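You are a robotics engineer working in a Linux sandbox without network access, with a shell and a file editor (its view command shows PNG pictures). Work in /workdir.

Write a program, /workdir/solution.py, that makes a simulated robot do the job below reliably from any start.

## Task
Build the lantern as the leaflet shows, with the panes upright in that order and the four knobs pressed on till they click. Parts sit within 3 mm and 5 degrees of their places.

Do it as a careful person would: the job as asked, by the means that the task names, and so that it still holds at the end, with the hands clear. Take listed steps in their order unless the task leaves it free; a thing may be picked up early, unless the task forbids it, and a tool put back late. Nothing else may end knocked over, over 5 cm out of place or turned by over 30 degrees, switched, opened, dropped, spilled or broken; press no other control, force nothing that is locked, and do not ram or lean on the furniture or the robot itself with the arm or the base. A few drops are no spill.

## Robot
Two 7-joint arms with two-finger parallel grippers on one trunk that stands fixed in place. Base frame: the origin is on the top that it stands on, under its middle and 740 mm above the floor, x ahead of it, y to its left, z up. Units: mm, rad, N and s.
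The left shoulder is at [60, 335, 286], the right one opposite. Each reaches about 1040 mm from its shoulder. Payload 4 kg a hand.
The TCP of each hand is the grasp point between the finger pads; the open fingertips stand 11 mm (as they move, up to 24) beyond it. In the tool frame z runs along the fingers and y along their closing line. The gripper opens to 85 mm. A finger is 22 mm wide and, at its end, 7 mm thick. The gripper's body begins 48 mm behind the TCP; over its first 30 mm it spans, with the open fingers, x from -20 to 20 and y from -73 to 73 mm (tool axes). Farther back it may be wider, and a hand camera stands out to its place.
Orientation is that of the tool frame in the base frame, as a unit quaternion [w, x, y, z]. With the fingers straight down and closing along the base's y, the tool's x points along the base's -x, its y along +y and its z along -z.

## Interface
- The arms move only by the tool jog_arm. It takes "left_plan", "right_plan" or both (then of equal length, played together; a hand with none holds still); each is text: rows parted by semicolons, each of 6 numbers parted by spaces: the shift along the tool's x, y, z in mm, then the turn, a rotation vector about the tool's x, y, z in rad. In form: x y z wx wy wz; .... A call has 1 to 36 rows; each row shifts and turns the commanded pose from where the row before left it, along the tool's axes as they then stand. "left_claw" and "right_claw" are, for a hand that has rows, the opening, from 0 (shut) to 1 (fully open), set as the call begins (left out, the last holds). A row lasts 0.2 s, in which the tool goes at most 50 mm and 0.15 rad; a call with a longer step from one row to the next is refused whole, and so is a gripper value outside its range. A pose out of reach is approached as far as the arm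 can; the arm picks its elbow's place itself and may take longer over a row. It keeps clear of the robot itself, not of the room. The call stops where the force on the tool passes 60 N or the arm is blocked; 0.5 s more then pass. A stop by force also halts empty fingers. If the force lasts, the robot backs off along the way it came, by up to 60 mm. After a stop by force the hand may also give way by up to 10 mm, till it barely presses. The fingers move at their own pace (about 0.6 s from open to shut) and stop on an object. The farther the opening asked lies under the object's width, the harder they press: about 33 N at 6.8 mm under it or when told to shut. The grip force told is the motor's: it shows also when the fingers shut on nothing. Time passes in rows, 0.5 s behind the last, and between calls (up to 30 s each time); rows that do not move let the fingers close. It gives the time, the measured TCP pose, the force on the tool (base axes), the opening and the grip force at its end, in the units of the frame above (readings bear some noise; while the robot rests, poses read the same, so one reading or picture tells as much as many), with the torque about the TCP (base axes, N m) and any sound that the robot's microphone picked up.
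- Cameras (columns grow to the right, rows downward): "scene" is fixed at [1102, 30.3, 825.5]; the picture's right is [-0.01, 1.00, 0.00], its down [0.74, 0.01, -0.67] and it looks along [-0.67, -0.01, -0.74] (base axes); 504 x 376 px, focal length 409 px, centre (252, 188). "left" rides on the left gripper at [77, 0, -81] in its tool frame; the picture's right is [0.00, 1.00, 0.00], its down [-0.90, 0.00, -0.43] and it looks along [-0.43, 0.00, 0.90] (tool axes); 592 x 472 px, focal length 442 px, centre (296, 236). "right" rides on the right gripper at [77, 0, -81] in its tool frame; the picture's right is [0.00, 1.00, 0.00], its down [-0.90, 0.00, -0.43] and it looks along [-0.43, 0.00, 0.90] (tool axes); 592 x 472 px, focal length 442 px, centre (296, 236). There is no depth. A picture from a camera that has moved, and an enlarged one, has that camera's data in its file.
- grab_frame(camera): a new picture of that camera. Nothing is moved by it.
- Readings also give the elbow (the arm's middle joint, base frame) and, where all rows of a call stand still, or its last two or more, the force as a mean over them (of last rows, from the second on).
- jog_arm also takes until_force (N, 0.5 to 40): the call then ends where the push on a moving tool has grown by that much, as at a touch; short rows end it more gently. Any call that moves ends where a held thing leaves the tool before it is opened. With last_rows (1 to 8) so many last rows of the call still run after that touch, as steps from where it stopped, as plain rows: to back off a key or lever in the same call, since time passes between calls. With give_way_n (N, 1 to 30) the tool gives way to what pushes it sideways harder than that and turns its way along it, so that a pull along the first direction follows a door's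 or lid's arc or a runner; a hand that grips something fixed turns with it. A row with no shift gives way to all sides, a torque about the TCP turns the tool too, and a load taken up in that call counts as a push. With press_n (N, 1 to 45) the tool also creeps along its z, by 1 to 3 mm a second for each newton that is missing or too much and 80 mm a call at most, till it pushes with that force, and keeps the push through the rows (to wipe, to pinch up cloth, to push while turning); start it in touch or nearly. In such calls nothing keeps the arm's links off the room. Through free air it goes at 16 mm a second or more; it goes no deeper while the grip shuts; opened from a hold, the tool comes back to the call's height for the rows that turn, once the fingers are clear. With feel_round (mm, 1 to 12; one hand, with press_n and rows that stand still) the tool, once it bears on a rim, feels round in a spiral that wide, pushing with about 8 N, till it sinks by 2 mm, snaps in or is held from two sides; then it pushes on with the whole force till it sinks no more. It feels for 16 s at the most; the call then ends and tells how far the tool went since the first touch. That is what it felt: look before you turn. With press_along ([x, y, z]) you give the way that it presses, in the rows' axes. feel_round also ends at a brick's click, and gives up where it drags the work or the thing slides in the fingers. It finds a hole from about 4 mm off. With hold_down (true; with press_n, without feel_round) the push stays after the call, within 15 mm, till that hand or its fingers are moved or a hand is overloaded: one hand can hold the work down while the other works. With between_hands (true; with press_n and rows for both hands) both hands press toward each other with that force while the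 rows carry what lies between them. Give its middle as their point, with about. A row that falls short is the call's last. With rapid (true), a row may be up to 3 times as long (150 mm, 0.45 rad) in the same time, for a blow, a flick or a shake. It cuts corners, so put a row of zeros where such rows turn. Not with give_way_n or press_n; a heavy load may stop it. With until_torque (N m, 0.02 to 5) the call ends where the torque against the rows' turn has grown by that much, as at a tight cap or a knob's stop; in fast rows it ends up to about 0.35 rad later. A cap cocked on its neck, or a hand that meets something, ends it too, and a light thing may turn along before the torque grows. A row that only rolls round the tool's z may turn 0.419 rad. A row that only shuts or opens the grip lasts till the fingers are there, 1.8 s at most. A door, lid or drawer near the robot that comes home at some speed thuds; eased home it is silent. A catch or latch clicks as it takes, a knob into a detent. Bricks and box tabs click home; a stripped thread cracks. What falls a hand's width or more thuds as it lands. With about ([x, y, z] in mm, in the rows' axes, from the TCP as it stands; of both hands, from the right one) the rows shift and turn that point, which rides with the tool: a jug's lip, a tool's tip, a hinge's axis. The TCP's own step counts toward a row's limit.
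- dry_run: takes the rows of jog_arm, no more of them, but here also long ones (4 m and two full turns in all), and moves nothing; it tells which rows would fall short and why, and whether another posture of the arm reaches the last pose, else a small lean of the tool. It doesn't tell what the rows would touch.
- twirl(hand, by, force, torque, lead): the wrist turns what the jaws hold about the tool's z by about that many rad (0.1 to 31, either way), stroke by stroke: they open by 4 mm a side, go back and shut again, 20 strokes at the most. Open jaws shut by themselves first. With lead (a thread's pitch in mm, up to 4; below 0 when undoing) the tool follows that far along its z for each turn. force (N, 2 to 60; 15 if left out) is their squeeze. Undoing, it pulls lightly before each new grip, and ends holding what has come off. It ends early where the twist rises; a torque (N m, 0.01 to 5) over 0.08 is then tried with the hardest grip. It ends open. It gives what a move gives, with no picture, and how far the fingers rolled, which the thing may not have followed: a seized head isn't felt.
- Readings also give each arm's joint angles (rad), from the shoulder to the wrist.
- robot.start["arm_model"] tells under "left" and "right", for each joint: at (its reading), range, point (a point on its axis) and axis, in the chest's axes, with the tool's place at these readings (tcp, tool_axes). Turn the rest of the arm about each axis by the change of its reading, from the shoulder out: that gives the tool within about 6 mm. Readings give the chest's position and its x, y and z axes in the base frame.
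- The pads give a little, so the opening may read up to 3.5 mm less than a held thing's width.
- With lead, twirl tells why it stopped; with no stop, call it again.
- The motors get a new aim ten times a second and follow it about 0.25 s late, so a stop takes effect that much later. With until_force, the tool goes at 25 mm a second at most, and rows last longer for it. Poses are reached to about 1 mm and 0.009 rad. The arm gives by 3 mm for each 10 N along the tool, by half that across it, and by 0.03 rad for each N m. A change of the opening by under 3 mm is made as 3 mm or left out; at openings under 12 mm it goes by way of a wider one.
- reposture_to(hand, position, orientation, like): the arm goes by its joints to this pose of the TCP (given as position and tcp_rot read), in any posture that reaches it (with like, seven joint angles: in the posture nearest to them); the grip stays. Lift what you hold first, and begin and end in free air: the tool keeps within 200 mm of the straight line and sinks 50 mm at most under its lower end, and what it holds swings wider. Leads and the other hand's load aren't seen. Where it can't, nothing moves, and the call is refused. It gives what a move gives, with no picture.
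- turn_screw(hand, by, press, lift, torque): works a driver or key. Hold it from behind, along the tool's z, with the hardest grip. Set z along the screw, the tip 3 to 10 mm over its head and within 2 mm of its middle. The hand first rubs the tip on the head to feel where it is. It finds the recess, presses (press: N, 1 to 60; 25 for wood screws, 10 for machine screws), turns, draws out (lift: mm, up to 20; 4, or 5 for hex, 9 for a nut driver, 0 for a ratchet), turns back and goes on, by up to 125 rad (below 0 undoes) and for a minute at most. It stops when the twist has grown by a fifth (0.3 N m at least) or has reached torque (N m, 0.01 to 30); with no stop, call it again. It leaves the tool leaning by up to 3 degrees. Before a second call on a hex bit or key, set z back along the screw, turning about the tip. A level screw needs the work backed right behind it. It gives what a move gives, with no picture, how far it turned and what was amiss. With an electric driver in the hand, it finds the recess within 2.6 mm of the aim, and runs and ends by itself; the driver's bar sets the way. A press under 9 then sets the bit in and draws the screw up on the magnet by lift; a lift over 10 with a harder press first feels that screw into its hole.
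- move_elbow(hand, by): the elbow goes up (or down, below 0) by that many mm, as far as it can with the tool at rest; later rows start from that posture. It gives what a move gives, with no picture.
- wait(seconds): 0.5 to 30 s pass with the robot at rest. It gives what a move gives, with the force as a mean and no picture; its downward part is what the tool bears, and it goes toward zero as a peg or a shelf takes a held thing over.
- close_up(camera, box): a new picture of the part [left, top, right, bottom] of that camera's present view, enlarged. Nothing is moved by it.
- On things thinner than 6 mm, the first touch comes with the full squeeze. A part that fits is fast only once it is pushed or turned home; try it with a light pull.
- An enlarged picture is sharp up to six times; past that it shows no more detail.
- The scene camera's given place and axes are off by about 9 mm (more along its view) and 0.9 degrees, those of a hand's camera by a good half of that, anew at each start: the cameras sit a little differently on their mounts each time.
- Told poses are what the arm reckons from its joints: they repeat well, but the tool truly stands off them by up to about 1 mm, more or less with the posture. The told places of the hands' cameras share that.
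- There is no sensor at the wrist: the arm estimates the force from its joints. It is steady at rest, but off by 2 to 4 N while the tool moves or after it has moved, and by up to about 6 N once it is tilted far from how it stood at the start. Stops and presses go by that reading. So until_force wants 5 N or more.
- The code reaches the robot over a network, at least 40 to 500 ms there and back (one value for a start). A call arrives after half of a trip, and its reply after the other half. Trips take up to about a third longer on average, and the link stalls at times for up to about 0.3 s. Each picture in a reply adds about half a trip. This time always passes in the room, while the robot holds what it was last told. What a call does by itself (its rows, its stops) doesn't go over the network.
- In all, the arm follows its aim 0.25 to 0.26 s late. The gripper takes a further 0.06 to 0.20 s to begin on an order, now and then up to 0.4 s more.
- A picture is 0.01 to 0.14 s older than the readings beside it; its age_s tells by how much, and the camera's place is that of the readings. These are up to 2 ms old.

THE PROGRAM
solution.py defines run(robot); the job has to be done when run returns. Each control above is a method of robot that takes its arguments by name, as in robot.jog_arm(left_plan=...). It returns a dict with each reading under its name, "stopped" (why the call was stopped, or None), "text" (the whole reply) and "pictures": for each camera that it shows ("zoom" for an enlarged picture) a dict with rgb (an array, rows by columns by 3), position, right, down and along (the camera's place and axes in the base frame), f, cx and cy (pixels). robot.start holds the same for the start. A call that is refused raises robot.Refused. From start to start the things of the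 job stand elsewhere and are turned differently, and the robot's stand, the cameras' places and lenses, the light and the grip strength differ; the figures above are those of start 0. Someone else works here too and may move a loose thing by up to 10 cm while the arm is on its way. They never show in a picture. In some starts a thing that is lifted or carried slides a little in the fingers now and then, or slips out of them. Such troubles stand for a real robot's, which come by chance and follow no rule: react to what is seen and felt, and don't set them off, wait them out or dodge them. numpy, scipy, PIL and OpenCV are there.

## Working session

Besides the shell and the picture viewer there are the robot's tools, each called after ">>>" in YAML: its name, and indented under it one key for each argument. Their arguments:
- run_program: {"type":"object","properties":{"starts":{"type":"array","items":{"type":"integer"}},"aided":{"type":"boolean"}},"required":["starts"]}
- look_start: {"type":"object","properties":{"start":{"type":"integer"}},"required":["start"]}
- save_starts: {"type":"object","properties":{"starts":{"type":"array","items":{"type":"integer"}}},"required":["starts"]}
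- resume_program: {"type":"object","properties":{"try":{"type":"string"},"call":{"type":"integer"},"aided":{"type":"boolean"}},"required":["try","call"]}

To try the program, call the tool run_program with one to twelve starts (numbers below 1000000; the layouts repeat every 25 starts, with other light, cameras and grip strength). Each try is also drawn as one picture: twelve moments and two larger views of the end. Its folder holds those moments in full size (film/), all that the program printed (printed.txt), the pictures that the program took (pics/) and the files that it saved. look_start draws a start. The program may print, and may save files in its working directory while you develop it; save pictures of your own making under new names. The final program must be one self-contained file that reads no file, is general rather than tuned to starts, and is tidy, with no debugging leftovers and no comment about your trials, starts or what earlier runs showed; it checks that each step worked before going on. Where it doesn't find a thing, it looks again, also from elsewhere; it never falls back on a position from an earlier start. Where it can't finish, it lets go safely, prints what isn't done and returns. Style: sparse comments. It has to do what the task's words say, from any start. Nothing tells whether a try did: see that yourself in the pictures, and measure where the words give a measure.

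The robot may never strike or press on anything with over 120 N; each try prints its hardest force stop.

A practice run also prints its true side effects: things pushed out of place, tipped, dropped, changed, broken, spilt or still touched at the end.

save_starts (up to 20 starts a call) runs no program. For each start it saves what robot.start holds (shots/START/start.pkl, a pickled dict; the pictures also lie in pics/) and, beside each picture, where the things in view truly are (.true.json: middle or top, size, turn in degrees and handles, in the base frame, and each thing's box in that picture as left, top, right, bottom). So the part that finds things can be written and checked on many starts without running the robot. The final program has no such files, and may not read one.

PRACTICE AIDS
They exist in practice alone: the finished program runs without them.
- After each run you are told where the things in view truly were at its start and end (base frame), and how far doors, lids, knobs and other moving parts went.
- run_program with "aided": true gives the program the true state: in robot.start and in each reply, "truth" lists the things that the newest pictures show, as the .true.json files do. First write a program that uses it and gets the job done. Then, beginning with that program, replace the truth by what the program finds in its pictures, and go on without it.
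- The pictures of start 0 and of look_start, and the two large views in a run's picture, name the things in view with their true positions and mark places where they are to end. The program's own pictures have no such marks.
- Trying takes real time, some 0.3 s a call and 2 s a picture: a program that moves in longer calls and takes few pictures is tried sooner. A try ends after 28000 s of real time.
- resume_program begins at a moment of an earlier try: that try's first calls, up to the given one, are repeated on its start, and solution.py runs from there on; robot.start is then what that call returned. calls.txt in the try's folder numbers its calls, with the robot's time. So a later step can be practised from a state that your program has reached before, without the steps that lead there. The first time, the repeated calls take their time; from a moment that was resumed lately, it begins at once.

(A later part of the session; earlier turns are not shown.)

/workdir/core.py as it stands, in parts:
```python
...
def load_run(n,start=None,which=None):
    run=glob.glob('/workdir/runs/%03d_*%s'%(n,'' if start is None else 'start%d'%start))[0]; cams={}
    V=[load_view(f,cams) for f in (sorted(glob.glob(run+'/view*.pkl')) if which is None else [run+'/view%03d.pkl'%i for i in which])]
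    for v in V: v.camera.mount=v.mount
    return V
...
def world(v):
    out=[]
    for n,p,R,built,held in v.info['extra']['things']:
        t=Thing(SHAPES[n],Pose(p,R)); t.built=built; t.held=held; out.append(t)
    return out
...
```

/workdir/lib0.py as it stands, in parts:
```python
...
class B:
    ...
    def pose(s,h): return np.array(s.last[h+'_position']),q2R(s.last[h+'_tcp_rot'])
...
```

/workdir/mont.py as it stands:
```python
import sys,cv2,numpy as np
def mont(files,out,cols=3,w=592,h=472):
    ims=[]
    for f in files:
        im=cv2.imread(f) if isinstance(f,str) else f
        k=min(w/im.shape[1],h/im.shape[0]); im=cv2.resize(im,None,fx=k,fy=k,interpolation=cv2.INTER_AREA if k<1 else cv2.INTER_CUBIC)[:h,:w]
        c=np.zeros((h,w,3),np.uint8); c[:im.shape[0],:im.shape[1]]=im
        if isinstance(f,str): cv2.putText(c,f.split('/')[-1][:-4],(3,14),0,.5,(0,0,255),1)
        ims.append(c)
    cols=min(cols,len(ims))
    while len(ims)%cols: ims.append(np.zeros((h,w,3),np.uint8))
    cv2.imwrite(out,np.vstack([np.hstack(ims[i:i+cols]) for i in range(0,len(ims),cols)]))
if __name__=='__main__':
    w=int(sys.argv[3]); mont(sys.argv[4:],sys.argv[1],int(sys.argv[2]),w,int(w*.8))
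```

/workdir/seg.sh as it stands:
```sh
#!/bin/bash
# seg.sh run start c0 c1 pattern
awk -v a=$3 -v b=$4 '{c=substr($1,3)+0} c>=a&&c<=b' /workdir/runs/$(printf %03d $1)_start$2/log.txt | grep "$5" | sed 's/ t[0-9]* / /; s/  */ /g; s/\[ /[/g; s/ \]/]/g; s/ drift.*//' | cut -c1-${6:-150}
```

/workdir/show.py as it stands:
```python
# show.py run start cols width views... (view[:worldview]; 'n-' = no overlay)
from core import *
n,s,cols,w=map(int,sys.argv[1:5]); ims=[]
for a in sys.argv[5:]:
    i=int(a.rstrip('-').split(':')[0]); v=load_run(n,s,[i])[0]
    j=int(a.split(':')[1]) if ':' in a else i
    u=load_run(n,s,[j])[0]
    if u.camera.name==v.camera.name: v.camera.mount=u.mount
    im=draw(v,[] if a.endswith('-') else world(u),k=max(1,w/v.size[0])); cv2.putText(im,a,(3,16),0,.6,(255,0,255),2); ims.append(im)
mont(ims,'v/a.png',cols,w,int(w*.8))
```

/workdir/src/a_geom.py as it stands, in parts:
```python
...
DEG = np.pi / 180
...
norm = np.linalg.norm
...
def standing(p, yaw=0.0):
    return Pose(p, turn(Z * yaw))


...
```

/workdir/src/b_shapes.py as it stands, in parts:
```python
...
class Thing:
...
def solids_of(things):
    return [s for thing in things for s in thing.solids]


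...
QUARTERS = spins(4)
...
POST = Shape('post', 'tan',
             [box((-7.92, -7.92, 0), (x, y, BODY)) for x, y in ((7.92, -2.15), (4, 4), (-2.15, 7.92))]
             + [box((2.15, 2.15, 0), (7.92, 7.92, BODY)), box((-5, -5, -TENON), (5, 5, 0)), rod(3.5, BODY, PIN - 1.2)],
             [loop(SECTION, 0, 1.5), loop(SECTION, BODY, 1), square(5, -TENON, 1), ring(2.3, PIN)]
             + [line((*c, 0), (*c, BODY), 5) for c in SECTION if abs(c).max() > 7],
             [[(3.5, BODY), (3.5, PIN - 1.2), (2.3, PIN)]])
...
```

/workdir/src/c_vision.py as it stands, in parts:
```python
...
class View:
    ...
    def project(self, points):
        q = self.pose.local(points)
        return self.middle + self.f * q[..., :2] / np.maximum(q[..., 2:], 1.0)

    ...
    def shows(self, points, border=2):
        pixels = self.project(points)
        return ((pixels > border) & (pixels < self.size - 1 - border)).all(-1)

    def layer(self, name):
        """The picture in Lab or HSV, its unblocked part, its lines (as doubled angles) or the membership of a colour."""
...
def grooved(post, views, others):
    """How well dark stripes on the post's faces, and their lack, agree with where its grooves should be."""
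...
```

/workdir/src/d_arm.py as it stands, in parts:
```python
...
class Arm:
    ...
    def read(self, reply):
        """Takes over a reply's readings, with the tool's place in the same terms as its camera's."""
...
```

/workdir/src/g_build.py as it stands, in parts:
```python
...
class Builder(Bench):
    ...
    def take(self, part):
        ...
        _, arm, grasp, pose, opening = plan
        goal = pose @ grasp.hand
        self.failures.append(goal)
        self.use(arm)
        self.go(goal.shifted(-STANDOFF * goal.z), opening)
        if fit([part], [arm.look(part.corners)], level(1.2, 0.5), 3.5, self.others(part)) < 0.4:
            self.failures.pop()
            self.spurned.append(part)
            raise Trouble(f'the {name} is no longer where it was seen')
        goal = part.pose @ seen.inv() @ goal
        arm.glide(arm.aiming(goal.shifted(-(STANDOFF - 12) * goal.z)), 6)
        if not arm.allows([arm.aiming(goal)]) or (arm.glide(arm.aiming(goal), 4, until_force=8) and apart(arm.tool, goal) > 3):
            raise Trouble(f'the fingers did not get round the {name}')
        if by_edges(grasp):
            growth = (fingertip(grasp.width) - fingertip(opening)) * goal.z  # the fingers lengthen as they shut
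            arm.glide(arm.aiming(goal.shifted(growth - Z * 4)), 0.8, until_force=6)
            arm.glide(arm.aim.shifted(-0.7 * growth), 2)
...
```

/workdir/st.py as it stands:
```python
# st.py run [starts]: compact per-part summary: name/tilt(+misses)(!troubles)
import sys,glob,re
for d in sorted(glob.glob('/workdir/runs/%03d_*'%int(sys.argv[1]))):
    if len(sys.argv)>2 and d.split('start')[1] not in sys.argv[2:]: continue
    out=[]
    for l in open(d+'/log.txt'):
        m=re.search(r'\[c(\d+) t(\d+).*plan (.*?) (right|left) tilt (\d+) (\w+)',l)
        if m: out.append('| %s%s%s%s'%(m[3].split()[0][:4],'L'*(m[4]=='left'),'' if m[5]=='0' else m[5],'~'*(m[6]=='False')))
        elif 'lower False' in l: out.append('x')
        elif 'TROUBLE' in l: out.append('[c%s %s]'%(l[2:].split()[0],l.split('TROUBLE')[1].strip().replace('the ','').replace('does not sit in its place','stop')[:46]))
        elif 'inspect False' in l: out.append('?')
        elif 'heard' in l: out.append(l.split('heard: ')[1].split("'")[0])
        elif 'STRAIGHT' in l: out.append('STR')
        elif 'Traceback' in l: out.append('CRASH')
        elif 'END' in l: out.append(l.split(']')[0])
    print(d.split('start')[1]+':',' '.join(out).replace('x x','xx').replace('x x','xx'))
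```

>>> run_program:
  starts: [141,142,143,144,145,146,147,148,149,150,151,152]

```text
start 141: the program ran to its end; ended at 1189 s after 652 calls; force stops 0; side effects: none; picture: runs/024_start141/film.png
truly, at the start (base frame, mm): lantern base middle [527.0, -220.0, 10.0], turned -36.0 degrees; battery tealight middle [346.0, -265.0, 34.0], turned -157.0 degrees; lantern post middle [172.0, -135.0, 69.0], turned 0.0 degrees; lantern post middle [224.0, -135.0, 69.0], turned 0.0 degrees; lantern post middle [276.0, -135.0, 69.0], turned 0.0 degrees; lantern post middle [328.0, -135.0, 69.0], turned 0.0 degrees; blossom pane middle [692.0, -189.0, 59.0], turned -4.0 degrees; sun pane middle [684.0, -305.0, 59.0], turned -4.0 degrees; leaf pane middle [697.0, -131.0, 59.0], turned -4.0 degrees; snowflake pane middle [688.0, -247.0, 59.0], turned -4.0 degrees; lantern frame middle [860.0, -183.0, 14.0], turned -107.0 degrees; lantern knob middle [218.0, -309.0, 27.0], turned 17.0 degrees; lantern knob middle [256.0, -168.0, 27.0], turned -179.0 degrees; lantern knob middle [214.0, -359.0, 11.0], turned -35.0 degrees; lantern leaflet middle [475.0, 33.0, 133.0], turned -1.0 degrees; lantern post board middle [250.0, -210.0, 8.0], turned 0.0 degrees
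truly, at the end (base frame, mm): lantern base middle [527.0, -220.0, 10.0], turned -36.0 degrees; lantern post middle [586.0, -211.0, 73.0], turned 144.0 degrees; lantern post middle [518.0, -162.0, 73.0], turned -126.0 degrees; lantern post middle [469.0, -230.0, 73.0], turned -36.0 degrees; lantern post middle [537.0, -279.0, 73.0], turned 54.0 degrees; blossom pane middle [494.0, -196.0, 70.0], turned 54.0 degrees; sun pane middle [503.0, -254.0, 70.0], turned -36.0 degrees; leaf pane middle [562.0, -245.0, 70.0], turned 54.0 degrees; lantern frame middle [528.0, -221.0, 125.0], turned -36.0 degrees; lantern knob middle [518.0, -162.0, 141.0], turned 29.0 degrees; lantern knob middle [469.0, -230.0, 141.0], turned 14.0 degrees; lantern knob middle [586.0, -211.0, 141.0], turned 155.0 degrees; lantern knob middle [537.0, -279.0, 141.0], turned -1.0 degrees
The lantern is built.

start 142: the program ran to its end; ended at 981 s after 608 calls; force stops 0; side effects: none; picture: runs/024_start142/film.png
truly, at the start (base frame, mm): lantern base middle [522.0, -218.0, 10.0], turned 9.0 degrees; battery tealight middle [351.0, -260.0, 34.0], turned -51.0 degrees; lantern post middle [172.0, -135.0, 69.0], turned 0.0 degrees; lantern post middle [224.0, -135.0, 69.0], turned 0.0 degrees; lantern post middle [276.0, -135.0, 69.0], turned 0.0 degrees; lantern post middle [328.0, -135.0, 69.0], turned 0.0 degrees; blossom pane middle [660.0, -192.0, 59.0], turned 7.0 degrees; sun pane middle [673.0, -307.0, 59.0], turned 7.0 degrees; leaf pane middle [654.0, -134.0, 59.0], turned 7.0 degrees; snowflake pane middle [667.0, -249.0, 59.0], turned 7.0 degrees; lantern frame middle [867.0, -287.0, 13.0], turned 172.0 degrees; lantern knob middle [169.0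, -32.0, 9.0], turned 45.0 degrees; lantern knob middle [176.0, -294.0, 27.0], turned 178.0 degrees; lantern leaflet middle [477.0, 53.0, 133.0], turned 0.0 degrees; lantern post board middle [250.0, -210.0, 8.0], turned 0.0 degrees
truly, at the end (base frame, mm): lantern base middle [522.0, -218.0, 10.0], turned 9.0 degrees; lantern post middle [557.0, -170.0, 73.0], turned -171.0 degrees; lantern post middle [474.0, -183.0, 73.0], turned -81.0 degrees; lantern post middle [569.0, -253.0, 73.0], turned 98.0 degrees; lantern post middle [486.0, -266.0, 73.0], turned 8.0 degrees; blossom pane middle [528.0, -260.0, 70.0], turned 9.0 degrees; sun pane middle [563.0, -212.0, 70.0], turned 99.0 degrees; leaf pane middle [515.0, -176.0, 70.0], turned 8.0 degrees; snowflake pane middle [480.0, -224.0, 70.0], turned 99.0 degrees; lantern frame middle [521.0, -218.0, 125.0], turned -171.0 degrees; lantern knob middle [474.0, -183.0, 141.0], turned -84.0 degrees; lantern knob middle [486.0, -266.0, 141.0], turned -162.0 degrees; lantern knob middle [557.0, -170.0, 141.0], turned 142.0 degrees; lantern knob middle [569.0, -253.0, 141.0], turned -134.0 degrees
The lantern is built.

start 143: the program ran to its end; ended at 1051 s after 646 calls; force stops 0; side effects: none; picture: runs/024_start143/film.png
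truly, at the start (base frame, mm): lantern base middle [529.0, -217.0, 10.0], turned -16.0 degrees; battery tealight middle [347.0, -304.0, 34.0], turned -14.0 degrees; lantern post middle [172.0, -135.0, 69.0], turned 0.0 degrees; lantern post middle [224.0, -135.0, 69.0], turned 0.0 degrees; lantern post middle [276.0, -135.0, 69.0], turned 0.0 degrees; lantern post middle [328.0, -135.0, 69.0], turned 0.0 degrees; blossom pane middle [681.0, -169.0, 59.0], turned -5.0 degrees; sun pane middle [672.0, -285.0, 59.0], turned -5.0 degrees; leaf pane middle [686.0, -111.0, 59.0], turned -5.0 degrees; snowflake pane middle [677.0, -227.0, 59.0], turned -5.0 degrees; lantern frame middle [822.0, -285.0, 14.0], turned 33.0 degrees; lantern knob middle [242.0, -198.0, 27.0], turned 43.0 degrees; lantern knob middle [137.0, -77.0, 11.0], turned 109.0 degrees; lantern knob middle [231.0, -308.0, 27.0], turned -103.0 degrees; lantern leaflet middle [480.0, 45.0, 133.0], turned 2.0 degrees; lantern pane board middle [754.0, -203.0, 13.0], turned -5.0 degrees
truly, at the end (base frame, mm): lantern base middle [528.0, -217.0, 10.0], turned -16.0 degrees; lantern post middle [580.0, -188.0, 73.0], turned 164.0 degrees; lantern post middle [499.0, -165.0, 73.0], turned -106.0 degrees; lantern post middle [557.0, -269.0, 73.0], turned 74.0 degrees; lantern post middle [477.0, -246.0, 73.0], turned -16.0 degrees; blossom pane middle [517.0, -257.0, 70.0], turned -16.0 degrees; sun pane middle [569.0, -228.0, 70.0], turned 75.0 degrees; leaf pane middle [540.0, -176.0, 70.0], turned -16.0 degrees; snowflake pane middle [488.0, -205.0, 70.0], turned 74.0 degrees; lantern frame middle [528.0, -217.0, 125.0], turned -16.0 degrees; lantern knob middle [580.0, -188.0, 141.0], turned 26.0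 degrees; lantern knob middle [477.0, -246.0, 141.0], turned 16.0 degrees; lantern knob middle [499.0, -165.0, 141.0], turned -82.0 degrees; lantern knob middle [558.0, -269.0, 141.0], turned 79.0 degrees
The lantern is built.

start 144: the program ran to its end; ended at 1192 s after 601 calls; force stops 0; side effects: none; picture: runs/024_start144/film.png
truly, at the start (base frame, mm): lantern base middle [533.0, -196.0, 10.0], turned -34.0 degrees; battery tealight middle [428.0, -215.0, 24.0], turned 7.0 degrees; lantern post middle [222.0, -135.0, 69.0], turned 0.0 degrees; lantern post middle [274.0, -135.0, 69.0], turned 0.0 degrees; lantern post middle [326.0, -135.0, 69.0], turned 0.0 degrees; lantern post middle [378.0, -135.0, 69.0], turned 0.0 degrees; blossom pane middle [751.0, -171.0, 59.0], turned 1.0 degrees; sun pane middle [753.0, -287.0, 59.0], turned 1.0 degrees; leaf pane middle [750.0, -114.0, 59.0], turned 1.0 degrees; snowflake pane middle [752.0, -229.0, 59.0], turned 1.0 degrees; lantern frame middle [895.0, -180.0, 14.0], turned -128.0 degrees; lantern knob middle [255.0, -264.0, 27.0], turned 121.0 degrees; lantern knob middle [291.0, -316.0, 27.0], turned 20.0 degrees; lantern knob middle [222.0, -60.0, 11.0], turned -117.0 degrees; lantern knob middle [210.0, -178.0, 27.0], turned -132.0 degrees; lantern leaflet middle [546.0, 50.0, 133.0], turned -1.0 degrees
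truly, at the end (base frame, mm): lantern base middle [533.0, -196.0, 10.0], turned -33.0 degrees; lantern post middle [591.0, -184.0, 73.0], turned 147.0 degrees; lantern post middle [475.0, -208.0, 73.0], turned -33.0 degrees; lantern post middle [545.0, -254.0, 73.0], turned 56.0 degrees; blossom pane middle [498.0, -173.0, 70.0], turned 56.0 degrees; sun pane middle [510.0, -231.0, 70.0], turned -33.0 degrees; leaf pane middle [568.0, -219.0, 70.0], turned -123.0 degrees; snowflake pane middle [557.0, -161.0, 70.0], turned -33.0 degrees; lantern frame middle [533.0, -196.0, 125.0], turned -123.0 degrees; lantern knob middle [521.0, -138.0, 141.0], turned 133.0 degrees; lantern knob middle [591.0, -184.0, 141.0], turned 36.0 degrees; lantern knob middle [475.0, -208.0, 141.0], turned -164.0 degrees; lantern knob middle [545.0, -254.0, 141.0], turned -169.0 degrees
The lantern is built.

start 145: the program ran to its end; ended at 983 s after 590 calls; force stops 0; side effects: none; picture: runs/024_start145/film.png
truly, at the start (base frame, mm): lantern base middle [472.0, -206.0, 10.0], turned -4.0 degrees; battery tealight middle [380.0, -205.0, 24.0], turned 136.0 degrees; lantern post middle [177.0, -128.0, 69.0], turned -3.0 degrees; lantern post middle [229.0, -131.0, 69.0], turned -3.0 degrees; lantern post middle [281.0, -134.0, 69.0], turned -3.0 degrees; lantern post middle [333.0, -137.0, 69.0], turned -3.0 degrees; blossom pane middle [683.0, -164.0, 59.0], turned -5.0 degrees; sun pane middle [673.0, -280.0, 59.0], turned -5.0 degrees; leaf pane middle [689.0, -106.0, 59.0], turned -5.0 degrees; snowflake pane middle [678.0, -222.0, 59.0], turned -5.0 degrees; lantern frame middle [801.0, -190.0, 14.0], turned 9.0 degrees; lantern knob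 middle [165.0, -40.0, 11.0], turned -154.0 degrees; lantern knob middle [96.0, -216.0, 11.0], turned -39.0 degrees; lantern knob middle [270.0, -261.0, 27.0], turned -155.0 degrees; lantern knob middle [253.0, -213.0, 27.0], turned 169.0 degrees; lantern leaflet middle [477.0, 50.0, 133.0], turned 0.0 degrees
truly, at the end (base frame, mm): lantern base middle [473.0, -206.0, 10.0], turned -3.0 degrees; battery tealight middle [472.0, -206.0, 33.0], turned 163.0 degrees; lantern post middle [517.0, -166.0, 73.0], turned 177.0 degrees; lantern post middle [433.0, -162.0, 73.0], turned -93.0 degrees; lantern post middle [512.0, -250.0, 73.0], turned 87.0 degrees; lantern post middle [428.0, -246.0, 73.0], turned -3.0 degrees; blossom pane middle [470.0, -248.0, 70.0], turned -3.0 degrees; sun pane middle [514.0, -208.0, 70.0], turned 87.0 degrees; leaf pane middle [475.0, -164.0, 70.0], turned -3.0 degrees; snowflake pane middle [430.0, -203.0, 70.0], turned 87.0 degrees; lantern frame middle [473.0, -206.0, 125.0], turned -3.0 degrees; lantern knob middle [517.0, -166.0, 141.0], turned 148.0 degrees; lantern knob middle [512.0, -250.0, 141.0], turned 1.0 degrees; lantern knob middle [433.0, -162.0, 141.0], turned -147.0 degrees; lantern knob middle [428.0, -246.0, 141.0], turned 151.0 degrees
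The lantern is built.

start 146: the program ran to its end; ended at 848 s after 555 calls; force stops 0; side effects: none; picture: runs/024_start146/film.png
truly, at the start (base frame, mm): lantern base middle [407.0, 101.0, 10.0], turned 39.0 degrees; battery tealight middle [317.0, -101.0, 34.0], turned -109.0 degrees; lantern post middle [146.0, -115.0, 69.0], turned 45.0 degrees; lantern post middle [183.0, -78.0, 69.0], turned 45.0 degrees; lantern post middle [220.0, -42.0, 69.0], turned 45.0 degrees; lantern post middle [257.0, -5.0, 69.0], turned 45.0 degrees; blossom pane middle [542.0, 208.0, 59.0], turned 37.0 degrees; sun pane middle [612.0, 115.0, 59.0], turned 37.0 degrees; leaf pane middle [508.0, 254.0, 59.0], turned 37.0 degrees; snowflake pane middle [577.0, 161.0, 59.0], turned 37.0 degrees; lantern frame middle [754.0, 239.0, 14.0], turned 112.0 degrees; lantern knob middle [260.0, -127.0, 27.0], turned 26.0 degrees; lantern knob middle [278.0, -275.0, 11.0], turned 164.0 degrees; lantern knob middle [278.0, -183.0, 27.0], turned 3.0 degrees; lantern knob middle [325.0, -250.0, 11.0], turned -165.0 degrees; lantern leaflet middle [221.0, 215.0, 133.0], turned 40.0 degrees
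truly, at the end (base frame, mm): lantern base middle [407.0, 101.0, 10.0], turned 39.0 degrees; lantern post middle [413.0, 160.0, 73.0], turned -141.0 degrees; lantern post middle [348.0, 107.0, 73.0], turned -51.0 degrees; lantern post middle [466.0, 95.0, 73.0], turned 129.0 degrees; lantern post middle [401.0, 42.0, 73.0], turned 40.0 degrees; blossom pane middle [434.0, 69.0, 70.0], turned 39.0 degrees; sun pane middle [439.0, 128.0, 70.0], turned 130.0 degrees; leaf pane middle [380.0, 134.0, 70.0], turned 39.0 degrees; snowflake pane middle [374.0, 74.0, 70.0], turned 129.0 degrees; lantern frame middle [407.0, 101.0, 125.0], turned 39.0 degrees; lantern knob middle [401.0, 42.0, 141.0], turned 29.0 degrees; lantern knob middle [413.0, 160.0, 141.0], turned -155.0 degrees; lantern knob middle [348.0, 107.0, 141.0], turned 26.0 degrees; lantern knob middle [466.0, 95.0, 141.0], turned -101.0 degrees
The lantern is built.

start 147: the program ran to its end; ended at 2090 s after 1213 calls; force stops 0; side effects: none; picture: runs/024_start147/film.png
truly, at the start (base frame, mm): lantern base middle [534.0, -175.0, 10.0], turned -12.0 degrees; battery tealight middle [395.0, -179.0, 18.0], turned 92.0 degrees; lantern post middle [175.0, -117.0, 69.0], turned -1.0 degrees; lantern post middle [227.0, -118.0, 69.0], turned -1.0 degrees; lantern post middle [279.0, -119.0, 69.0], turned -1.0 degrees; lantern post middle [331.0, -119.0, 69.0], turned -1.0 degrees; blossom pane middle [706.0, -174.0, 59.0], turned -1.0 degrees; sun pane middle [705.0, -290.0, 59.0], turned -1.0 degrees; leaf pane middle [707.0, -116.0, 59.0], turned -1.0 degrees; snowflake pane middle [706.0, -232.0, 59.0], turned -1.0 degrees; lantern frame middle [841.0, -151.0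, 14.0], turned 1.0 degrees; lantern knob middle [148.0, -162.0, 27.0], turned -149.0 degrees; lantern knob middle [236.0, -349.0, 11.0], turned -60.0 degrees; lantern leaflet middle [500.0, 50.0, 133.0], turned 0.0 degrees; lantern post board middle [252.0, -193.0, 8.0], turned -1.0 degrees
truly, at the end (base frame, mm): lantern base middle [534.0, -176.0, 10.0], turned -12.0 degrees; battery tealight middle [534.0, -176.0, 33.0], turned 169.0 degrees; lantern post middle [584.0, -144.0, 73.0], turned 168.0 degrees; lantern post middle [502.0, -126.0, 73.0], turned -102.0 degrees; lantern post middle [566.0, -226.0, 73.0], turned 77.0 degrees; lantern post middle [484.0, -208.0, 73.0], turned 78.0 degrees; blossom pane middle [543.0, -135.0, 70.0], turned -12.0 degrees; sun pane middle [493.0, -167.0, 70.0], turned 77.0 degrees; leaf pane middle [405.0, -315.0, 10.0], turned -90.0 degrees; snowflake pane middle [705.0, -231.0, 59.0], turned -1.0 degrees; lantern frame middle [841.0, -151.0, 14.0], turned 1.0 degrees; lantern knob middle [148.0, -163.0, 27.0], turned -149.0 degrees; lantern knob middle [198.0, -193.0, 27.0], turned 170.0 degrees; lantern knob middle [236.0, -349.0, 11.0], turned -60.0 degrees; lantern knob middle [59.0, -239.0, 9.0], turned -102.0 degrees
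Not done: the leaf pane does not go in. Still to be mounted: leaf pane, snowflake pane, frame, knob, knob, knob, knob.

start 148: the program ran to its end; ended at 899 s after 597 calls; force stops 0; side effects: none; picture: runs/024_start148/film.png
truly, at the start (base frame, mm): lantern base middle [420.0, -32.0, 10.0], turned 43.0 degrees; battery tealight middle [317.0, -154.0, 34.0], turned -103.0 degrees; lantern post middle [142.0, -171.0, 69.0], turned 44.0 degrees; lantern post middle [179.0, -134.0, 69.0], turned 44.0 degrees; lantern post middle [216.0, -98.0, 69.0], turned 44.0 degrees; lantern post middle [253.0, -62.0, 69.0], turned 44.0 degrees; blossom pane middle [539.0, 137.0, 59.0], turned 38.0 degrees; sun pane middle [611.0, 46.0, 59.0], turned 38.0 degrees; leaf pane middle [503.0, 182.0, 59.0], turned 38.0 degrees; snowflake pane middle [575.0, 91.0, 59.0], turned 38.0 degrees; lantern frame middle [732.0, 169.0, 14.0], turned -108.0 degrees; lantern knob middle [152.0, -337.0, 9.0], turned -41.0 degrees; lantern knob middle [284.0, -280.0, 27.0], turned -1.0 degrees; lantern knob middle [344.0, -301.0, 11.0], turned 14.0 degrees; lantern leaflet middle [249.0, 162.0, 133.0], turned 45.0 degrees; lantern post board middle [250.0, -170.0, 8.0], turned 44.0 degrees
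truly, at the end (base frame, mm): lantern base middle [419.0, -33.0, 10.0], turned 44.0 degrees; lantern post middle [420.0, 27.0, 73.0], turned -136.0 degrees; lantern post middle [360.0, -31.0, 73.0], turned -46.0 degrees; lantern post middle [478.0, -34.0, 73.0], turned 134.0 degrees; lantern post middle [418.0, -92.0, 73.0], turned 44.0 degrees; blossom pane middle [390.0, -2.0, 70.0], turned 44.0 degrees; sun pane middle [388.0, -62.0, 70.0], turned -46.0 degrees; leaf pane middle [447.0, -63.0, 70.0], turned 44.0 degrees; snowflake pane middle [449.0, -3.0, 70.0], turned -46.0 degrees; lantern frame middle [419.0, -32.0, 125.0], turned -136.0 degrees; lantern knob middle [478.0, -34.0, 141.0], turned -135.0 degrees; lantern knob middle [420.0, 27.0, 141.0], turned 31.0 degrees; lantern knob middle [418.0, -92.0, 141.0], turned 44.0 degrees; lantern knob middle [360.0, -31.0, 141.0], turned 98.0 degrees
The lantern is built.

start 149: the program ran to its end; ended at 952 s after 585 calls; force stops 0; side effects: none; picture: runs/024_start149/film.png
truly, at the start (base frame, mm): lantern base middle [485.0, -166.0, 10.0], turned 7.0 degrees; battery tealight middle [343.0, -306.0, 34.0], turned 13.0 degrees; lantern post middle [172.0, -135.0, 69.0], turned 0.0 degrees; lantern post middle [224.0, -135.0, 69.0], turned 0.0 degrees; lantern post middle [276.0, -135.0, 69.0], turned 0.0 degrees; lantern post middle [328.0, -135.0, 69.0], turned 0.0 degrees; blossom pane middle [701.0, -185.0, 59.0], turned 8.0 degrees; sun pane middle [717.0, -300.0, 59.0], turned 8.0 degrees; leaf pane middle [692.0, -128.0, 59.0], turned 8.0 degrees; snowflake pane middle [709.0, -242.0, 59.0], turned 8.0 degrees; lantern frame middle [866.0, -177.0, 14.0],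 turned -73.0 degrees; lantern knob middle [81.0, -204.0, 11.0], turned -31.0 degrees; lantern knob middle [163.0, -266.0, 27.0], turned -22.0 degrees; lantern knob middle [257.0, -341.0, 11.0], turned -158.0 degrees; lantern knob middle [178.0, -388.0, 9.0], turned -26.0 degrees; lantern leaflet middle [500.0, 50.0, 133.0], turned 0.0 degrees
truly, at the end (base frame, mm): lantern base middle [485.0, -166.0, 10.0], turned 7.0 degrees; lantern post middle [438.0, -129.0, 73.0], turned -84.0 degrees; lantern post middle [522.0, -119.0, 73.0], turned -173.0 degrees; lantern post middle [532.0, -203.0, 73.0], turned 97.0 degrees; lantern post middle [448.0, -212.0, 73.0], turned 7.0 degrees; blossom pane middle [490.0, -208.0, 70.0], turned 7.0 degrees; sun pane middle [527.0, -161.0, 70.0], turned 97.0 degrees; leaf pane middle [480.0, -124.0, 70.0], turned 7.0 degrees; snowflake pane middle [443.0, -171.0, 70.0], turned 97.0 degrees; lantern frame middle [486.0, -165.0, 125.0], turned -83.0 degrees; lantern knob middle [532.0, -203.0, 141.0], turned -110.0 degrees; lantern knob middle [522.0, -119.0, 141.0], turned 23.0 degrees; lantern knob middle [448.0, -212.0, 141.0], turned 138.0 degrees; lantern knob middle [438.0, -129.0, 141.0], turned 136.0 degrees
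The lantern is built.

start 150: the program ran to its end; ended at 1151 s after 678 calls; force stops 0; side effects: none; picture: runs/024_start150/film.png
truly, at the start (base frame, mm): lantern base middle [420.0, 23.0, 10.0], turned 78.0 degrees; battery tealight middle [311.0, -202.0, 34.0], turned 131.0 degrees; lantern post middle [146.0, -186.0, 69.0], turned 45.0 degrees; lantern post middle [183.0, -149.0, 69.0], turned 45.0 degrees; lantern post middle [220.0, -112.0, 69.0], turned 45.0 degrees; lantern post middle [257.0, -76.0, 69.0], turned 45.0 degrees; blossom pane middle [537.0, 165.0, 59.0], turned 37.0 degrees; sun pane middle [607.0, 72.0, 59.0], turned 37.0 degrees; leaf pane middle [502.0, 211.0, 59.0], turned 37.0 degrees; snowflake pane middle [572.0, 119.0, 59.0], turned 37.0 degrees; lantern frame middle [730.0, 216.0, 14.0], turned 124.0 degrees; lantern knob middle [321.0, -307.0, 11.0], turned -20.0 degrees; lantern knob middle [237.0, -189.0, 27.0], turned -164.0 degrees; lantern knob middle [280.0, -349.0, 9.0], turned 47.0 degrees; lantern knob middle [108.0, -176.0, 27.0], turned 155.0 degrees; lantern leaflet middle [248.0, 177.0, 133.0], turned 45.0 degrees
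truly, at the end (base frame, mm): lantern base middle [421.0, 23.0, 10.0], turned 78.0 degrees; lantern post middle [389.0, 73.0, 73.0], turned -103.0 degrees; lantern post middle [471.0, 55.0, 73.0], turned 168.0 degrees; lantern post middle [371.0, -9.0, 73.0], turned -13.0 degrees; lantern post middle [453.0, -27.0, 73.0], turned 77.0 degrees; blossom pane middle [380.0, 32.0, 70.0], turned 78.0 degrees; sun pane middle [412.0, -19.0, 70.0], turned -12.0 degrees; leaf pane middle [462.0, 14.0, 70.0], turned 78.0 degrees; snowflake pane middle [430.0, 64.0, 70.0], turned -12.0 degrees; lantern frame middle [421.0, 23.0, 125.0], turned 78.0 degrees; lantern knob middle [453.0, -27.0, 141.0], turned 8.0 degrees; lantern knob middle [389.0, 73.0, 141.0], turned -157.0 degrees; lantern knob middle [471.0, 55.0, 141.0], turned 106.0 degrees; lantern knob middle [371.0, -9.0, 141.0], turned 132.0 degrees
The lantern is built.

start 151: the program ran to its end; ended at 1239 s after 786 calls; force stops 0; side effects: none; picture: runs/024_start151/film.png
truly, at the start (base frame, mm): lantern base middle [458.0, -179.0, 10.0], turned 12.0 degrees; battery tealight middle [313.0, -233.0, 34.0], turned 106.0 degrees; lantern post middle [172.0, -135.0, 69.0], turned 0.0 degrees; lantern post middle [224.0, -135.0, 69.0], turned 0.0 degrees; lantern post middle [276.0, -135.0, 69.0], turned 0.0 degrees; lantern post middle [328.0, -135.0, 69.0], turned 0.0 degrees; blossom pane middle [701.0, -181.0, 59.0], turned -5.0 degrees; sun pane middle [691.0, -297.0, 59.0], turned -5.0 degrees; leaf pane middle [707.0, -124.0, 59.0], turned -5.0 degrees; snowflake pane middle [696.0, -239.0, 59.0], turned -5.0 degrees; lantern frame middle [851.0, -214.0, 14.0], turned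 81.0 degrees; lantern knob middle [213.0, -354.0, 11.0], turned -135.0 degrees; lantern knob middle [141.0, -252.0, 27.0], turned -143.0 degrees; lantern knob middle [259.0, -266.0, 27.0], turned -160.0 degrees; lantern leaflet middle [467.0, 53.0, 133.0], turned -3.0 degrees; lantern post board middle [250.0, -210.0, 8.0], turned 0.0 degrees
truly, at the end (base frame, mm): lantern base middle [462.0, -174.0, 10.0], turned 6.0 degrees; battery tealight middle [461.0, -175.0, 33.0], turned 106.0 degrees; lantern post middle [499.0, -128.0, 73.0], turned -173.0 degrees; lantern post middle [415.0, -137.0, 73.0], turned -84.0 degrees; lantern post middle [508.0, -212.0, 73.0], turned 97.0 degrees; lantern post middle [425.0, -221.0, 73.0], turned 7.0 degrees; blossom pane middle [467.0, -216.0, 70.0], turned 6.0 degrees; sun pane middle [504.0, -169.0, 70.0], turned 96.0 degrees; leaf pane middle [457.0, -132.0, 70.0], turned 7.0 degrees; snowflake pane middle [420.0, -179.0, 70.0], turned 96.0 degrees; lantern frame middle [462.0, -174.0, 125.0], turned 96.0 degrees; lantern knob middle [415.0, -137.0, 141.0], turned -70.0 degrees; lantern knob middle [508.0, -212.0, 141.0], turned -97.0 degrees; lantern knob middle [499.0, -128.0, 141.0], turned 146.0 degrees; lantern knob middle [425.0, -221.0, 141.0], turned -157.0 degrees
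The lantern is built.

start 152: the program ran to its end; ended at 1018 s after 627 calls; force stops 0; side effects: none; picture: runs/024_start152/film.png
truly, at the start (base frame, mm): lantern base middle [485.0, -158.0, 10.0], turned 27.0 degrees; battery tealight middle [343.0, -237.0, 34.0], turned -92.0 degrees; lantern post middle [172.0, -135.0, 69.0], turned 0.0 degrees; lantern post middle [224.0, -135.0, 69.0], turned 0.0 degrees; lantern post middle [276.0, -135.0, 69.0], turned 0.0 degrees; lantern post middle [328.0, -135.0, 69.0], turned 0.0 degrees; blossom pane middle [666.0, -180.0, 59.0], turned 3.0 degrees; sun pane middle [672.0, -296.0, 59.0], turned 3.0 degrees; leaf pane middle [664.0, -122.0, 59.0], turned 3.0 degrees; snowflake pane middle [669.0, -238.0, 59.0], turned 3.0 degrees; lantern frame middle [854.0, -296.0, 13.0], turned 74.0 degrees; lantern knob middle [136.0, -340.0, 9.0], turned 130.0 degrees; lantern knob middle [180.0, -199.0, 27.0], turned -159.0 degrees; lantern knob middle [224.0, -358.0, 11.0], turned 165.0 degrees; lantern leaflet middle [533.0, 41.0, 133.0], turned 0.0 degrees; lantern post board middle [250.0, -210.0, 8.0], turned 0.0 degrees
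truly, at the end (base frame, mm): lantern base middle [485.0, -157.0, 10.0], turned 27.0 degrees; lantern post middle [503.0, -100.0, 73.0], turned -152.0 degrees; lantern post middle [542.0, -175.0, 73.0], turned 117.0 degrees; lantern post middle [428.0, -139.0, 73.0], turned -63.0 degrees; lantern post middle [467.0, -214.0, 73.0], turned 27.0 degrees; blossom pane middle [466.0, -120.0, 70.0], turned 28.0 degrees; sun pane middle [448.0, -176.0, 70.0], turned -63.0 degrees; leaf pane middle [504.0, -194.0, 70.0], turned 27.0 degrees; snowflake pane middle [522.0, -138.0, 70.0], turned -63.0 degrees; lantern frame middle [486.0, -157.0, 125.0], turned 118.0 degrees; lantern knob middle [542.0, -175.0, 141.0], turned -21.0 degrees; lantern knob middle [428.0, -139.0, 141.0], turned -143.0 degrees; lantern knob middle [467.0, -214.0, 141.0], turned 170.0 degrees; lantern knob middle [503.0, -100.0, 141.0], turned -166.0 degrees
The lantern is built.
```

```bash
cd /workdir; python3 st.py 24 | sed 's/ snap//g; s/| post /|p /g; s/| knob/|k/g; s/ is no longer where it was seen/ moved/g; s/ slipped out of fingers/ OUT/g; s/ has shifted in fingers/ slid/g' | cut -c1-900
```

```text
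141: | teal |p |p |p x | post8 | blos | sun | leaf | snow STR | fram22 |k38 STR [c374 right arm found no free way] |k30 STR [c386 right arm found no free way] |k30 STR [c398 right arm found no free way] |k23 STR [c410 right arm found no free way] |k112 [c438 knob stop] STR |k60 x [c489 knob stop] |k |k8 |k23 |k23 [c652 t1189 v199
142: | teal |p |p |p | post8 | blos | sun | leaf | snow | fram30 |k30 x ? |k8 |k15~ [c489 knob stop] |k82 [c515 knob stop] |k38 |k30 x [c608 t980 v191
143: | teal |p |p |p x | post8 | blos | sun | leaf | snow x | fram15 |k15 |k |k23 x |k45 [c521 knob slid] xxxxxx [c574 knob does not go in] xxxxx [c610 knob slid] x [c646 t1051 v230
144: STR | teal7 [c57 tealight moved] ? ? | teal |p |p STR |p |p xx | blos7 [c288 blossom pane stop] | sun7 | leaf15 [c347 leaf pane slid] x | snow7 | fram38 |k |k15 xxx |k15 |k15 [c601 t1192 v197
145: | teal7 |p |p |p STR | post8 | blos | sun | leaf | snow | fram15 |k15 |k |k15 |k30~ [c522 knob stop] |k105 [c548 knob stop] |k45 [c590 t983 v185
146: | teal |p x |p |p | post8 STR | blos15 | sun7 | leaf15 | snow7 | framL |k |k8 |k8 |k15 [c555 t848 v172
147: | teal52 STR |p [c104 post OUT] ? | post98 [c140 post moved] ? | post60 |p x |p | post7 thud [c282 post OUT] STR | post135 [c317 post stop] | post90 [c343 post stop] | post38 STR | blos xxxxxxxxxxxx [c454 blossom pane does not go in] | sun | leaf7 xxxxxxxxxx [c571 leaf pane does not go in] [c581 leaf pane slid] xxxxxxxxxxxxx [c641 leaf pane does not go in] xxxxxxxxxxxxx [c701 leaf pane does not go in] [c714 leaf pane stop] | leaf30 xxxxxxxxxxxx [c786 leaf pane does not go in] xxxxxxxxxxxx [c845 leaf pane does not go in] xxxxxxxxxxx [c903 leaf pane does not go in] xxxxxxx [c957 leaf pane does not go in] [c964 leaf pane slid] xxxxxxxxxx [c1021 leaf pane does not go in]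 x [c1038 leaf pane stop] | leaf38 xxxxxxxxxxxx [c1110 leaf pane does not go in] STR [c1115 right arm found no free way] [c1126 leaf pane stop] | leaf xxxxxxxxxxxxx [c1203 leaf pane does not go in] [c1203 leaf pane does 
148: | teal [c54 tealight moved] | teal8 |p x |p x [c163 post slid] | post8 | post15 STR | blos | sun | leaf7 | snow [c372 snowflake pane stop] | framL7 |k |k15 |k23 |k38 [c597 t899 v195
149: | teal |p x |p |p [c175 post slid] | post8 | blos | sun x | leaf | snow x | fram22 |k30 |k38 |k98 [c497 knob stop] |k45 STR |k30 [c585 t952 v183
150: | teal |p |p | post8 x | post23 | blos7 | sun7 | leaf7 | snow7 | framL |k38 |k23 |k8 xxxxxxxxxxxx [c542 knob does not go in] xxxxxx [c582 knob slid] xxxxxx |k15 [c678 t1151 v238
151: | teal8 |p |p [c127 post OUT] | post45 ? ? |p | post8 [c244 post OUT] | post52 [c279 post stop] | post8 [c316 base was not where it had been seen] | blos | sun x | leaf7 | snow | fram22 STR |k15 |k82 thud [c545 knob OUT] |k~ [c577 knob stop] |k82 [c603 knob stop] |k45 |k30 xxxxxxxxx [c722 knob stop] |k30 x [c786 t1239 v245
152: | teal |p |p xx |p x | post8 | blos | sun | leaf | snow | fram30 |k |k23 |k23 |kL105 [c525 fingers did not get round knob] |k128 [c556 knob stop] |k82 [c582 knob stop] |k45 [c627 t1018 v192
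```

```bash
cd /workdir; ./seg.sh 24 147 280 385 'inspect\|TROUBLE\|plan\|took\|PUT\|lower\|gauge\|likeliest [^1]\|likeliest 1[0-9]' 170
```

```text
[c280 v83] took post c[176. -118.6 98.4] yaw-2.2 lean0.6/152 width 15.9 37.6
[c282 v83] TROUBLE the post slipped out of the fingers
[c300 v88] likeliest 3 post c[206.8 -107.1 80.3] yaw-20.5 lean0.4/162 0.67 0.91
[c300 v88] likeliest 13 post c[206.8 -107.2 75.6] yaw70.1 lean179.4/-24 0.58 0.89
[c300 v88] inspect True post c[206.8 -107.2 75.6] yaw70.1 lean179.4/-24
[c300 v88] plan post right tilt 135 True [0. 16.26 74.81] 30 [393.65 0.37 53.37 0.51 0.58 2.42] cost 43 [12] cpu 155
[c309 v89] took post c[206.6 -107.4 105.7] yaw70.2 lean179.2/-17 width 15.9 37.4
[c313 v90] gauge 1 0.75 [0.45 -0.37 0.63] [0.15 0.03 -0.29]
[c315 v90] lower True [0.61 -1.6 -0.43] [0.25 0.46 -0.34]
[c317 v90] PUT False post c[460.4 -301. 8.1] yaw-89.5 lean90.3/-180 [38.84 168.59 -11.52] [63.11 78.32 77.6]
[c317 v90] TROUBLE the post does not sit in its place
[c326 v93] likeliest 3 post c[461.2 -301.4 7.6] yaw-90.0 lean90.1/180 0.6 0.64
[c326 v93] likeliest 13 post c[466. -301.3 7.7] yaw-178.6 lean89.7/-0 0.78 0.64
[c326 v93] likeliest 13 post c[466. -301.3 7.7] yaw-178.7 lean89.7/-0 0.78 0.65
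[c326 v93] inspect True post c[466. -301.3 7.7] yaw-178.7 lean89.7/-0
[c326 v93] plan post right tilt 90 True [18. 0. 84.] 30 [436.9 0.07 25.84 -0. -0.01 -0.07] cost 16 [14] cpu 165
[c335 v94] took post c[466. -301.2 37.6] yaw165.8 lean89.5/-0 width 15.9 37.7
[c339 v95] gauge 1 0.88 [-0.83 -0.44 1.4] [0.22 -2.19 -0.03]
[c341 v95] lower True [-0.51 0.27 -0.5] [0.04 -0.55 0.07]
[c343 v95] PUT False post c[540. -319.4 8.9] yaw-127.2 lean90.6/-120 [-8.19 131.95 -10.42] [-83.16 -59.81 -82.29]
[c343 v95] TROUBLE the post does not sit in its place
[c352 v98] likeliest 3 post c[539.1 -320.1 8.2] yaw72.6 lean89.7/-120 0.75 0.64
[c352 v98] likeliest 13 post c[539.1 -320.1 8.2] yaw72.6 lean89.7/-120 0.75 0.64
[c352 v98] inspect True post c[539.1 -320.1 8.2] yaw72.6 lean89.7/-120
[c352 v98] plan post right tilt 38 True [16.51 -0. 94.02] 30 [411.34 -0.62 24.91 0.91 0.08 1.66] cost 8 [14] cpu 173
[c361 v99] took post c[538.5 -319.7 39.2] yaw129.5 lean89.9/-120 width 15.9 37.8
[c366 v101] gauge 2 0.76 [-0.92 -0.48 -0.15] [-0.15 0.04 0.87]
[c370 v103] gauge 2 0.76 [-0.21 -0.14 0.66] [-0.19 0.06 0.64]
[c373 v105] gauge 2 0.78 [-0.23 -0.16 0.73] [-0.16 0.06 0.62]
[c374 v105] lower True [0.47 0.52 -0.03] [0.16 0.35 0.44]
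[c378 v107] PUT True post c[585.3 -143.9 72.3] yaw169.2 lean0.0/74 [0.43 -0.24 0.1] [0.01 -0. 0.92]
```

```bash
cd /workdir; ./seg.sh 24 147 100 190 'inspect\|TROUBLE\|plan\|took\|PUT\|lower\|gauge' 170; ./seg.sh 24 147 150 175 'likeliest' 170 | tail -4
```

```text
[c103 v28] gauge 2 0.91 [0.91 -0.35 -0.89] [-0.24 0.33 0.31]
[c104 v28] TROUBLE the post slipped out of the fingers
[c119 v33] inspect False post c[510.4 -174.8 69.1] yaw-6.5 lean45.0/-96
[c137 v39] inspect True post c[535.2 -216. 43.4] yaw78.8 lean108.7/174
[c137 v39] inspect True post c[535.2 -216. 43.4] yaw78.8 lean108.7/174
[c137 v39] plan post right tilt 98 True [-0. -17.85 57.65] 30 [469.34 0.47 57.88 -0.34 0. -0.64] cost 15 [12] cpu 99
[c140 v40] TROUBLE the post is no longer where it was seen
[c149 v43] inspect False post c[535.7 -214.5 43.3] yaw79.5 lean108.7/175
[c164 v48] inspect True post c[539.4 -218.9 27.3] yaw-101.2 lean89.8/-11
[c164 v48] plan post right tilt 60 True [-0. -21.25 64.19] 30 [646.87 0.12 48.6 0.16 0.49 2.82] cost 11 [12] cpu 121
[c173 v49] took post c[539.2 -218.9 56.7] yaw-101.5 lean89.7/-12 width 15.9 38.1
[c179 v51] gauge 2 0.73 [0.34 -0.46 -1.16] [0.26 0.09 0.34]
[c182 v53] gauge 2 0.72 [-0. -0.61 0.35] [0.43 0.12 0.58]
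[c183 v53] lower True [0.01 -0.29 0.22] [0.2 0.12 -0.63]
[c187 v55] PUT True post c[484.9 -208.5 73.1] yaw-12.8 lean0.1/-74 [-0.32 0.18 0.52] [0.09 0.05 -1.39]
[c155 v45] likeliest 1 post c[551.4 -221. 27.5] yaw-101.6 lean87.3/168 0.33 0.26
[c164 v48] likeliest 3 post c[539.4 -218.9 27.3] yaw78.8 lean89.9/-11 0.62 0.32
[c164 v48] likeliest 13 post c[539.4 -218.9 27.3] yaw-101.2 lean89.8/-11 0.77 0.29
[c164 v48] likeliest 13 post c[539.4 -218.9 27.3] yaw-101.2 lean89.8/-11 0.77 0.29
```

```bash
cd /workdir; python3 show.py 24 147 4 330 37- 46- 47- 48- 52- 53- 54- 55-
```

```text
(no output)
```

View /workdir/v/a.png

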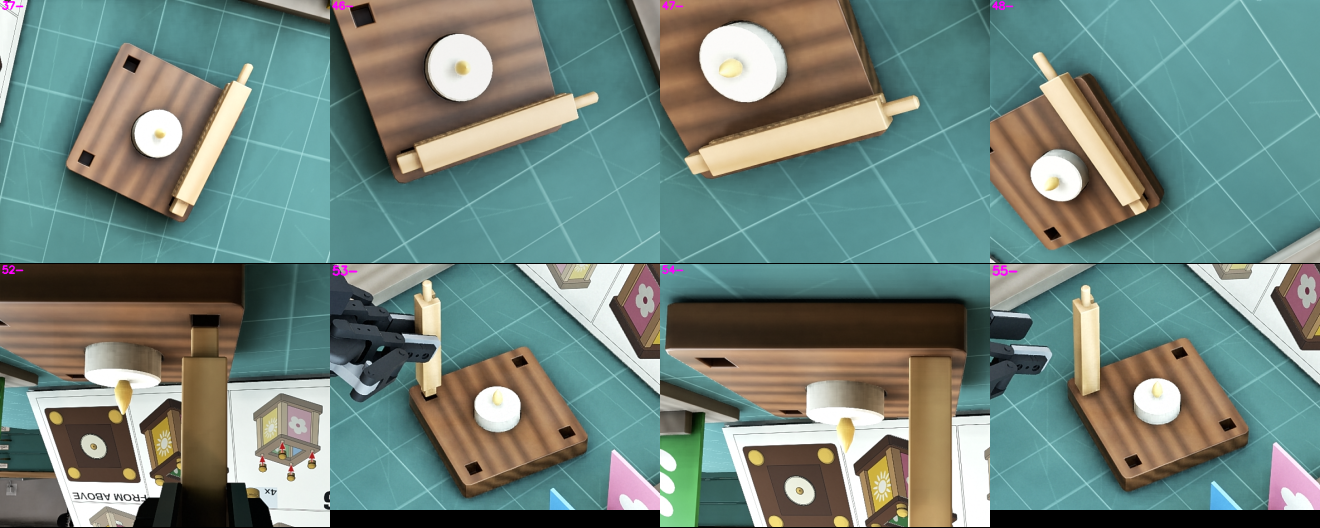

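```bash
cd /workdir
cat > t5.py <<'E'
from core import *
import re
out=[]
for n in (23,24):
  for d in sorted(glob.glob('runs/%03d_*'%n)):
    s=int(d.split('start')[1]); L=open(d+'/log.txt').read(); o=[]
    for m in re.finditer(r" v(\d+)\] PUT True post c\[(.*?)\] yaw(\S+)",L):
        i=int(m[1]); c=np.array(m[2].split(),float); V=load_run(n,s,[i-1,i])
        P=standing(c-Z*POST.centre[2],float(m[3])*DEG); others=solids_of([t for t in world(V[-1]) if norm(t.centre-c)>8])
        g=[grooved(Thing(POST,P@q),V,others) for q in QUARTERS]; o.append('%.2f'%(g[0]-max(g[1:])))
    out.append('%d: %s'%(s,' '.join(o)))
print(' | '.join(out))
v=load_run(24,147,[46])[0]; print(v.layer('hsv')[[235,250,220],[300,230,370]])
for n,s,i in ((23,119,86),(23,123,22),(23,123,17),(23,123,20)):
    v=load_run(n,s,[i])[0]; W=world(v)
    for t in W:
        if 'board' in t.shape.name:
            p=t.pose@t.shape.inside; p=p[v.shows(p)]
            if len(p)>5: px=v.project(p).astype(int); print(s,i,np.percentile(v.layer('hsv')[px[:,1],px[:,0]],[50,85],axis=0).ravel())
E
python3 t5.py; ./seg.sh 24 150 476 625 'TROUBLE\|plan\|took\|PUT\|lower\|gauge\|hole' 130 | awk 'NR<26 || /lower|TROUBLE|PUT/' | cut -d']' -f2- | head -60
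```

```text
117: 0.16 0.16 0.16 0.16 | 119: 0.16 0.00 0.16 0.16 | 120: 0.16 0.16 0.16 0.16 | 121: 0.16 0.16 0.16 0.16 | 123: 0.16 0.16 0.16 0.16 | 140: 0.16 0.16 0.16 0.16 | 2: 0.16 -0.00 0.16 0.16 | 22: 0.16 0.16 0.16 0.16 | 9: 0.16 0.16 0.16 0.16 | 141: 0.16 0.00 0.00 0.16 | 142: 0.16 0.16 0.16 0.16 | 143: 0.00 0.16 0.00 0.16 | 144: 0.16 0.00 0.00 0.16 | 145: 0.16 0.16 0.16 0.16 | 146: 0.16 0.16 0.16 0.16 | 147: -0.16 0.16 0.16 0.16 | 148: 0.16 0.16 0.16 0.16 | 149: 0.16 0.16 0.16 0.16 | 150: 0.16 0.16 0.16 0.00 | 151: 0.16 0.16 0.16 0.16 | 152: 0.16 0.16 0.16 0.16
[[38.26  0.19  0.93]
 [38.04  0.19  0.94]
 [38.64  0.19  0.93]]
119 86 [143.62   0.03   0.94 181.92   0.08   1.  ]
123 22 [39.08  0.15  0.51 47.58  0.28  0.91]
123 22 [36.81  0.17  0.85 39.88  0.21  0.9 ]
123 17 [37.57  0.2   0.83 38.96  0.21  0.88]
123 20 [36.75  0.16  0.8  40.91  0.18  0.81]
 plan knob right tilt 8 True [-2.61 0. 32.83] 33.4 [255.92 -0.33 32.43 0.33 0.05 -0.36] cost 4 [] cpu 98
 took knob c[321.1 -306. 40.7] yaw139.4 lean16.9/-123 width 19.2 32.9
 gauge 2 0.53 [0.02 -0.16 0.85] [-0.15 0.05 0.03]
 gauge 2 0.51 [0.21 -0.15 0.76] [-0.2 0.01 0.04]
 lower False [1.14 0.23 1.65]
 gauge 2 0.55 [0.22 -0.17 0.72] [-0.27 -0.02 0.05]
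 hole [0.2 0.5 0.] last miss [1.14 0.23 1.65] sight [-0.52 -0.43 -0.74]
 lower False [0.24 0.11 1.53]
 gauge 2 0.53 [0.14 -0.22 0.82] [-0.35 -0.03 0.06]
 hole [-0.35 -0.06 0.] last miss [0.44 0.62 1.53] sight [-0.52 -0.43 -0.74]
 lower False [0.64 -0.11 1.72]
 gauge 2 0.51 [0.05 -0.18 0.98] [-0.46 -0.04 0.07]
 hole [1.09 1.12 0.] last miss [0.3 -0.17 1.72] sight [-0.52 -0.43 -0.74]
 lower False [0.2 -0.14 1.41]
 gauge 2 0.51 [0.04 -0.2 0.96] [-0.58 -0.08 0.09]
 hole [-0.64 0.04 -0.] last miss [1.29 0.98 1.41] sight [-0.52 -0.43 -0.74]
 lower False [0.48 0.2 0.73]
 gauge 2 0.52 [0.17 -0.2 0.87] [-0.65 -0.07 0.1]
 hole [0.63 1.33 0.] last miss [-0.16 0.24 0.73] sight [-0.52 -0.43 -0.74]
 lower False [0.36 0.19 1.07]
 gauge 2 0.54 [0.27 -0.2 0.74] [-0.79 -0.14 0.12]
 hole [-0.61 -0.42 0.] last miss [0.99 1.52 1.07] sight [-0.52 -0.43 -0.74]
 lower False [0.22 0.44 1.05]
 gauge 2 0.51 [0.23 -0.2 0.78] [-0.91 -0.16 0.13]
 hole [0.09 -0.89 -0.] last miss [-0.39 0.02 1.05] sight [-0.52 -0.43 -0.74]
 lower False [-0.11 0.35 1.23]
 lower False [0.21 0.46 0.76]
 lower False [1.2 0.95 1.15]
 lower False [-0.08 0.37 0.85]
 lower False [0. 0.53 1.07]
 TROUBLE the knob does not go in
 lower False [-0.74 0.47 1.03]
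 lower False [0.59 0.09 1.81]
 lower False [0.22 0.38 0.98]
 lower False [0.21 0.29 1.38]
 lower False [1.08 1.22 1.24]
 lower False [0.4 -0.33 1.4]
 TROUBLE the knob has shifted in the fingers
 lower False [0.23 0.22 1.]
 lower False [0.52 0.1 0.97]
 lower False [0.34 0.35 0.72]
 lower False [0.65 0.23 0.87]
 lower False [-0.17 0.19 0.12]
 lower False [0.16 0.07 0.56]
 lower True [0.22 -0.62 2.47] [0.51 0.01 -0.02]
```

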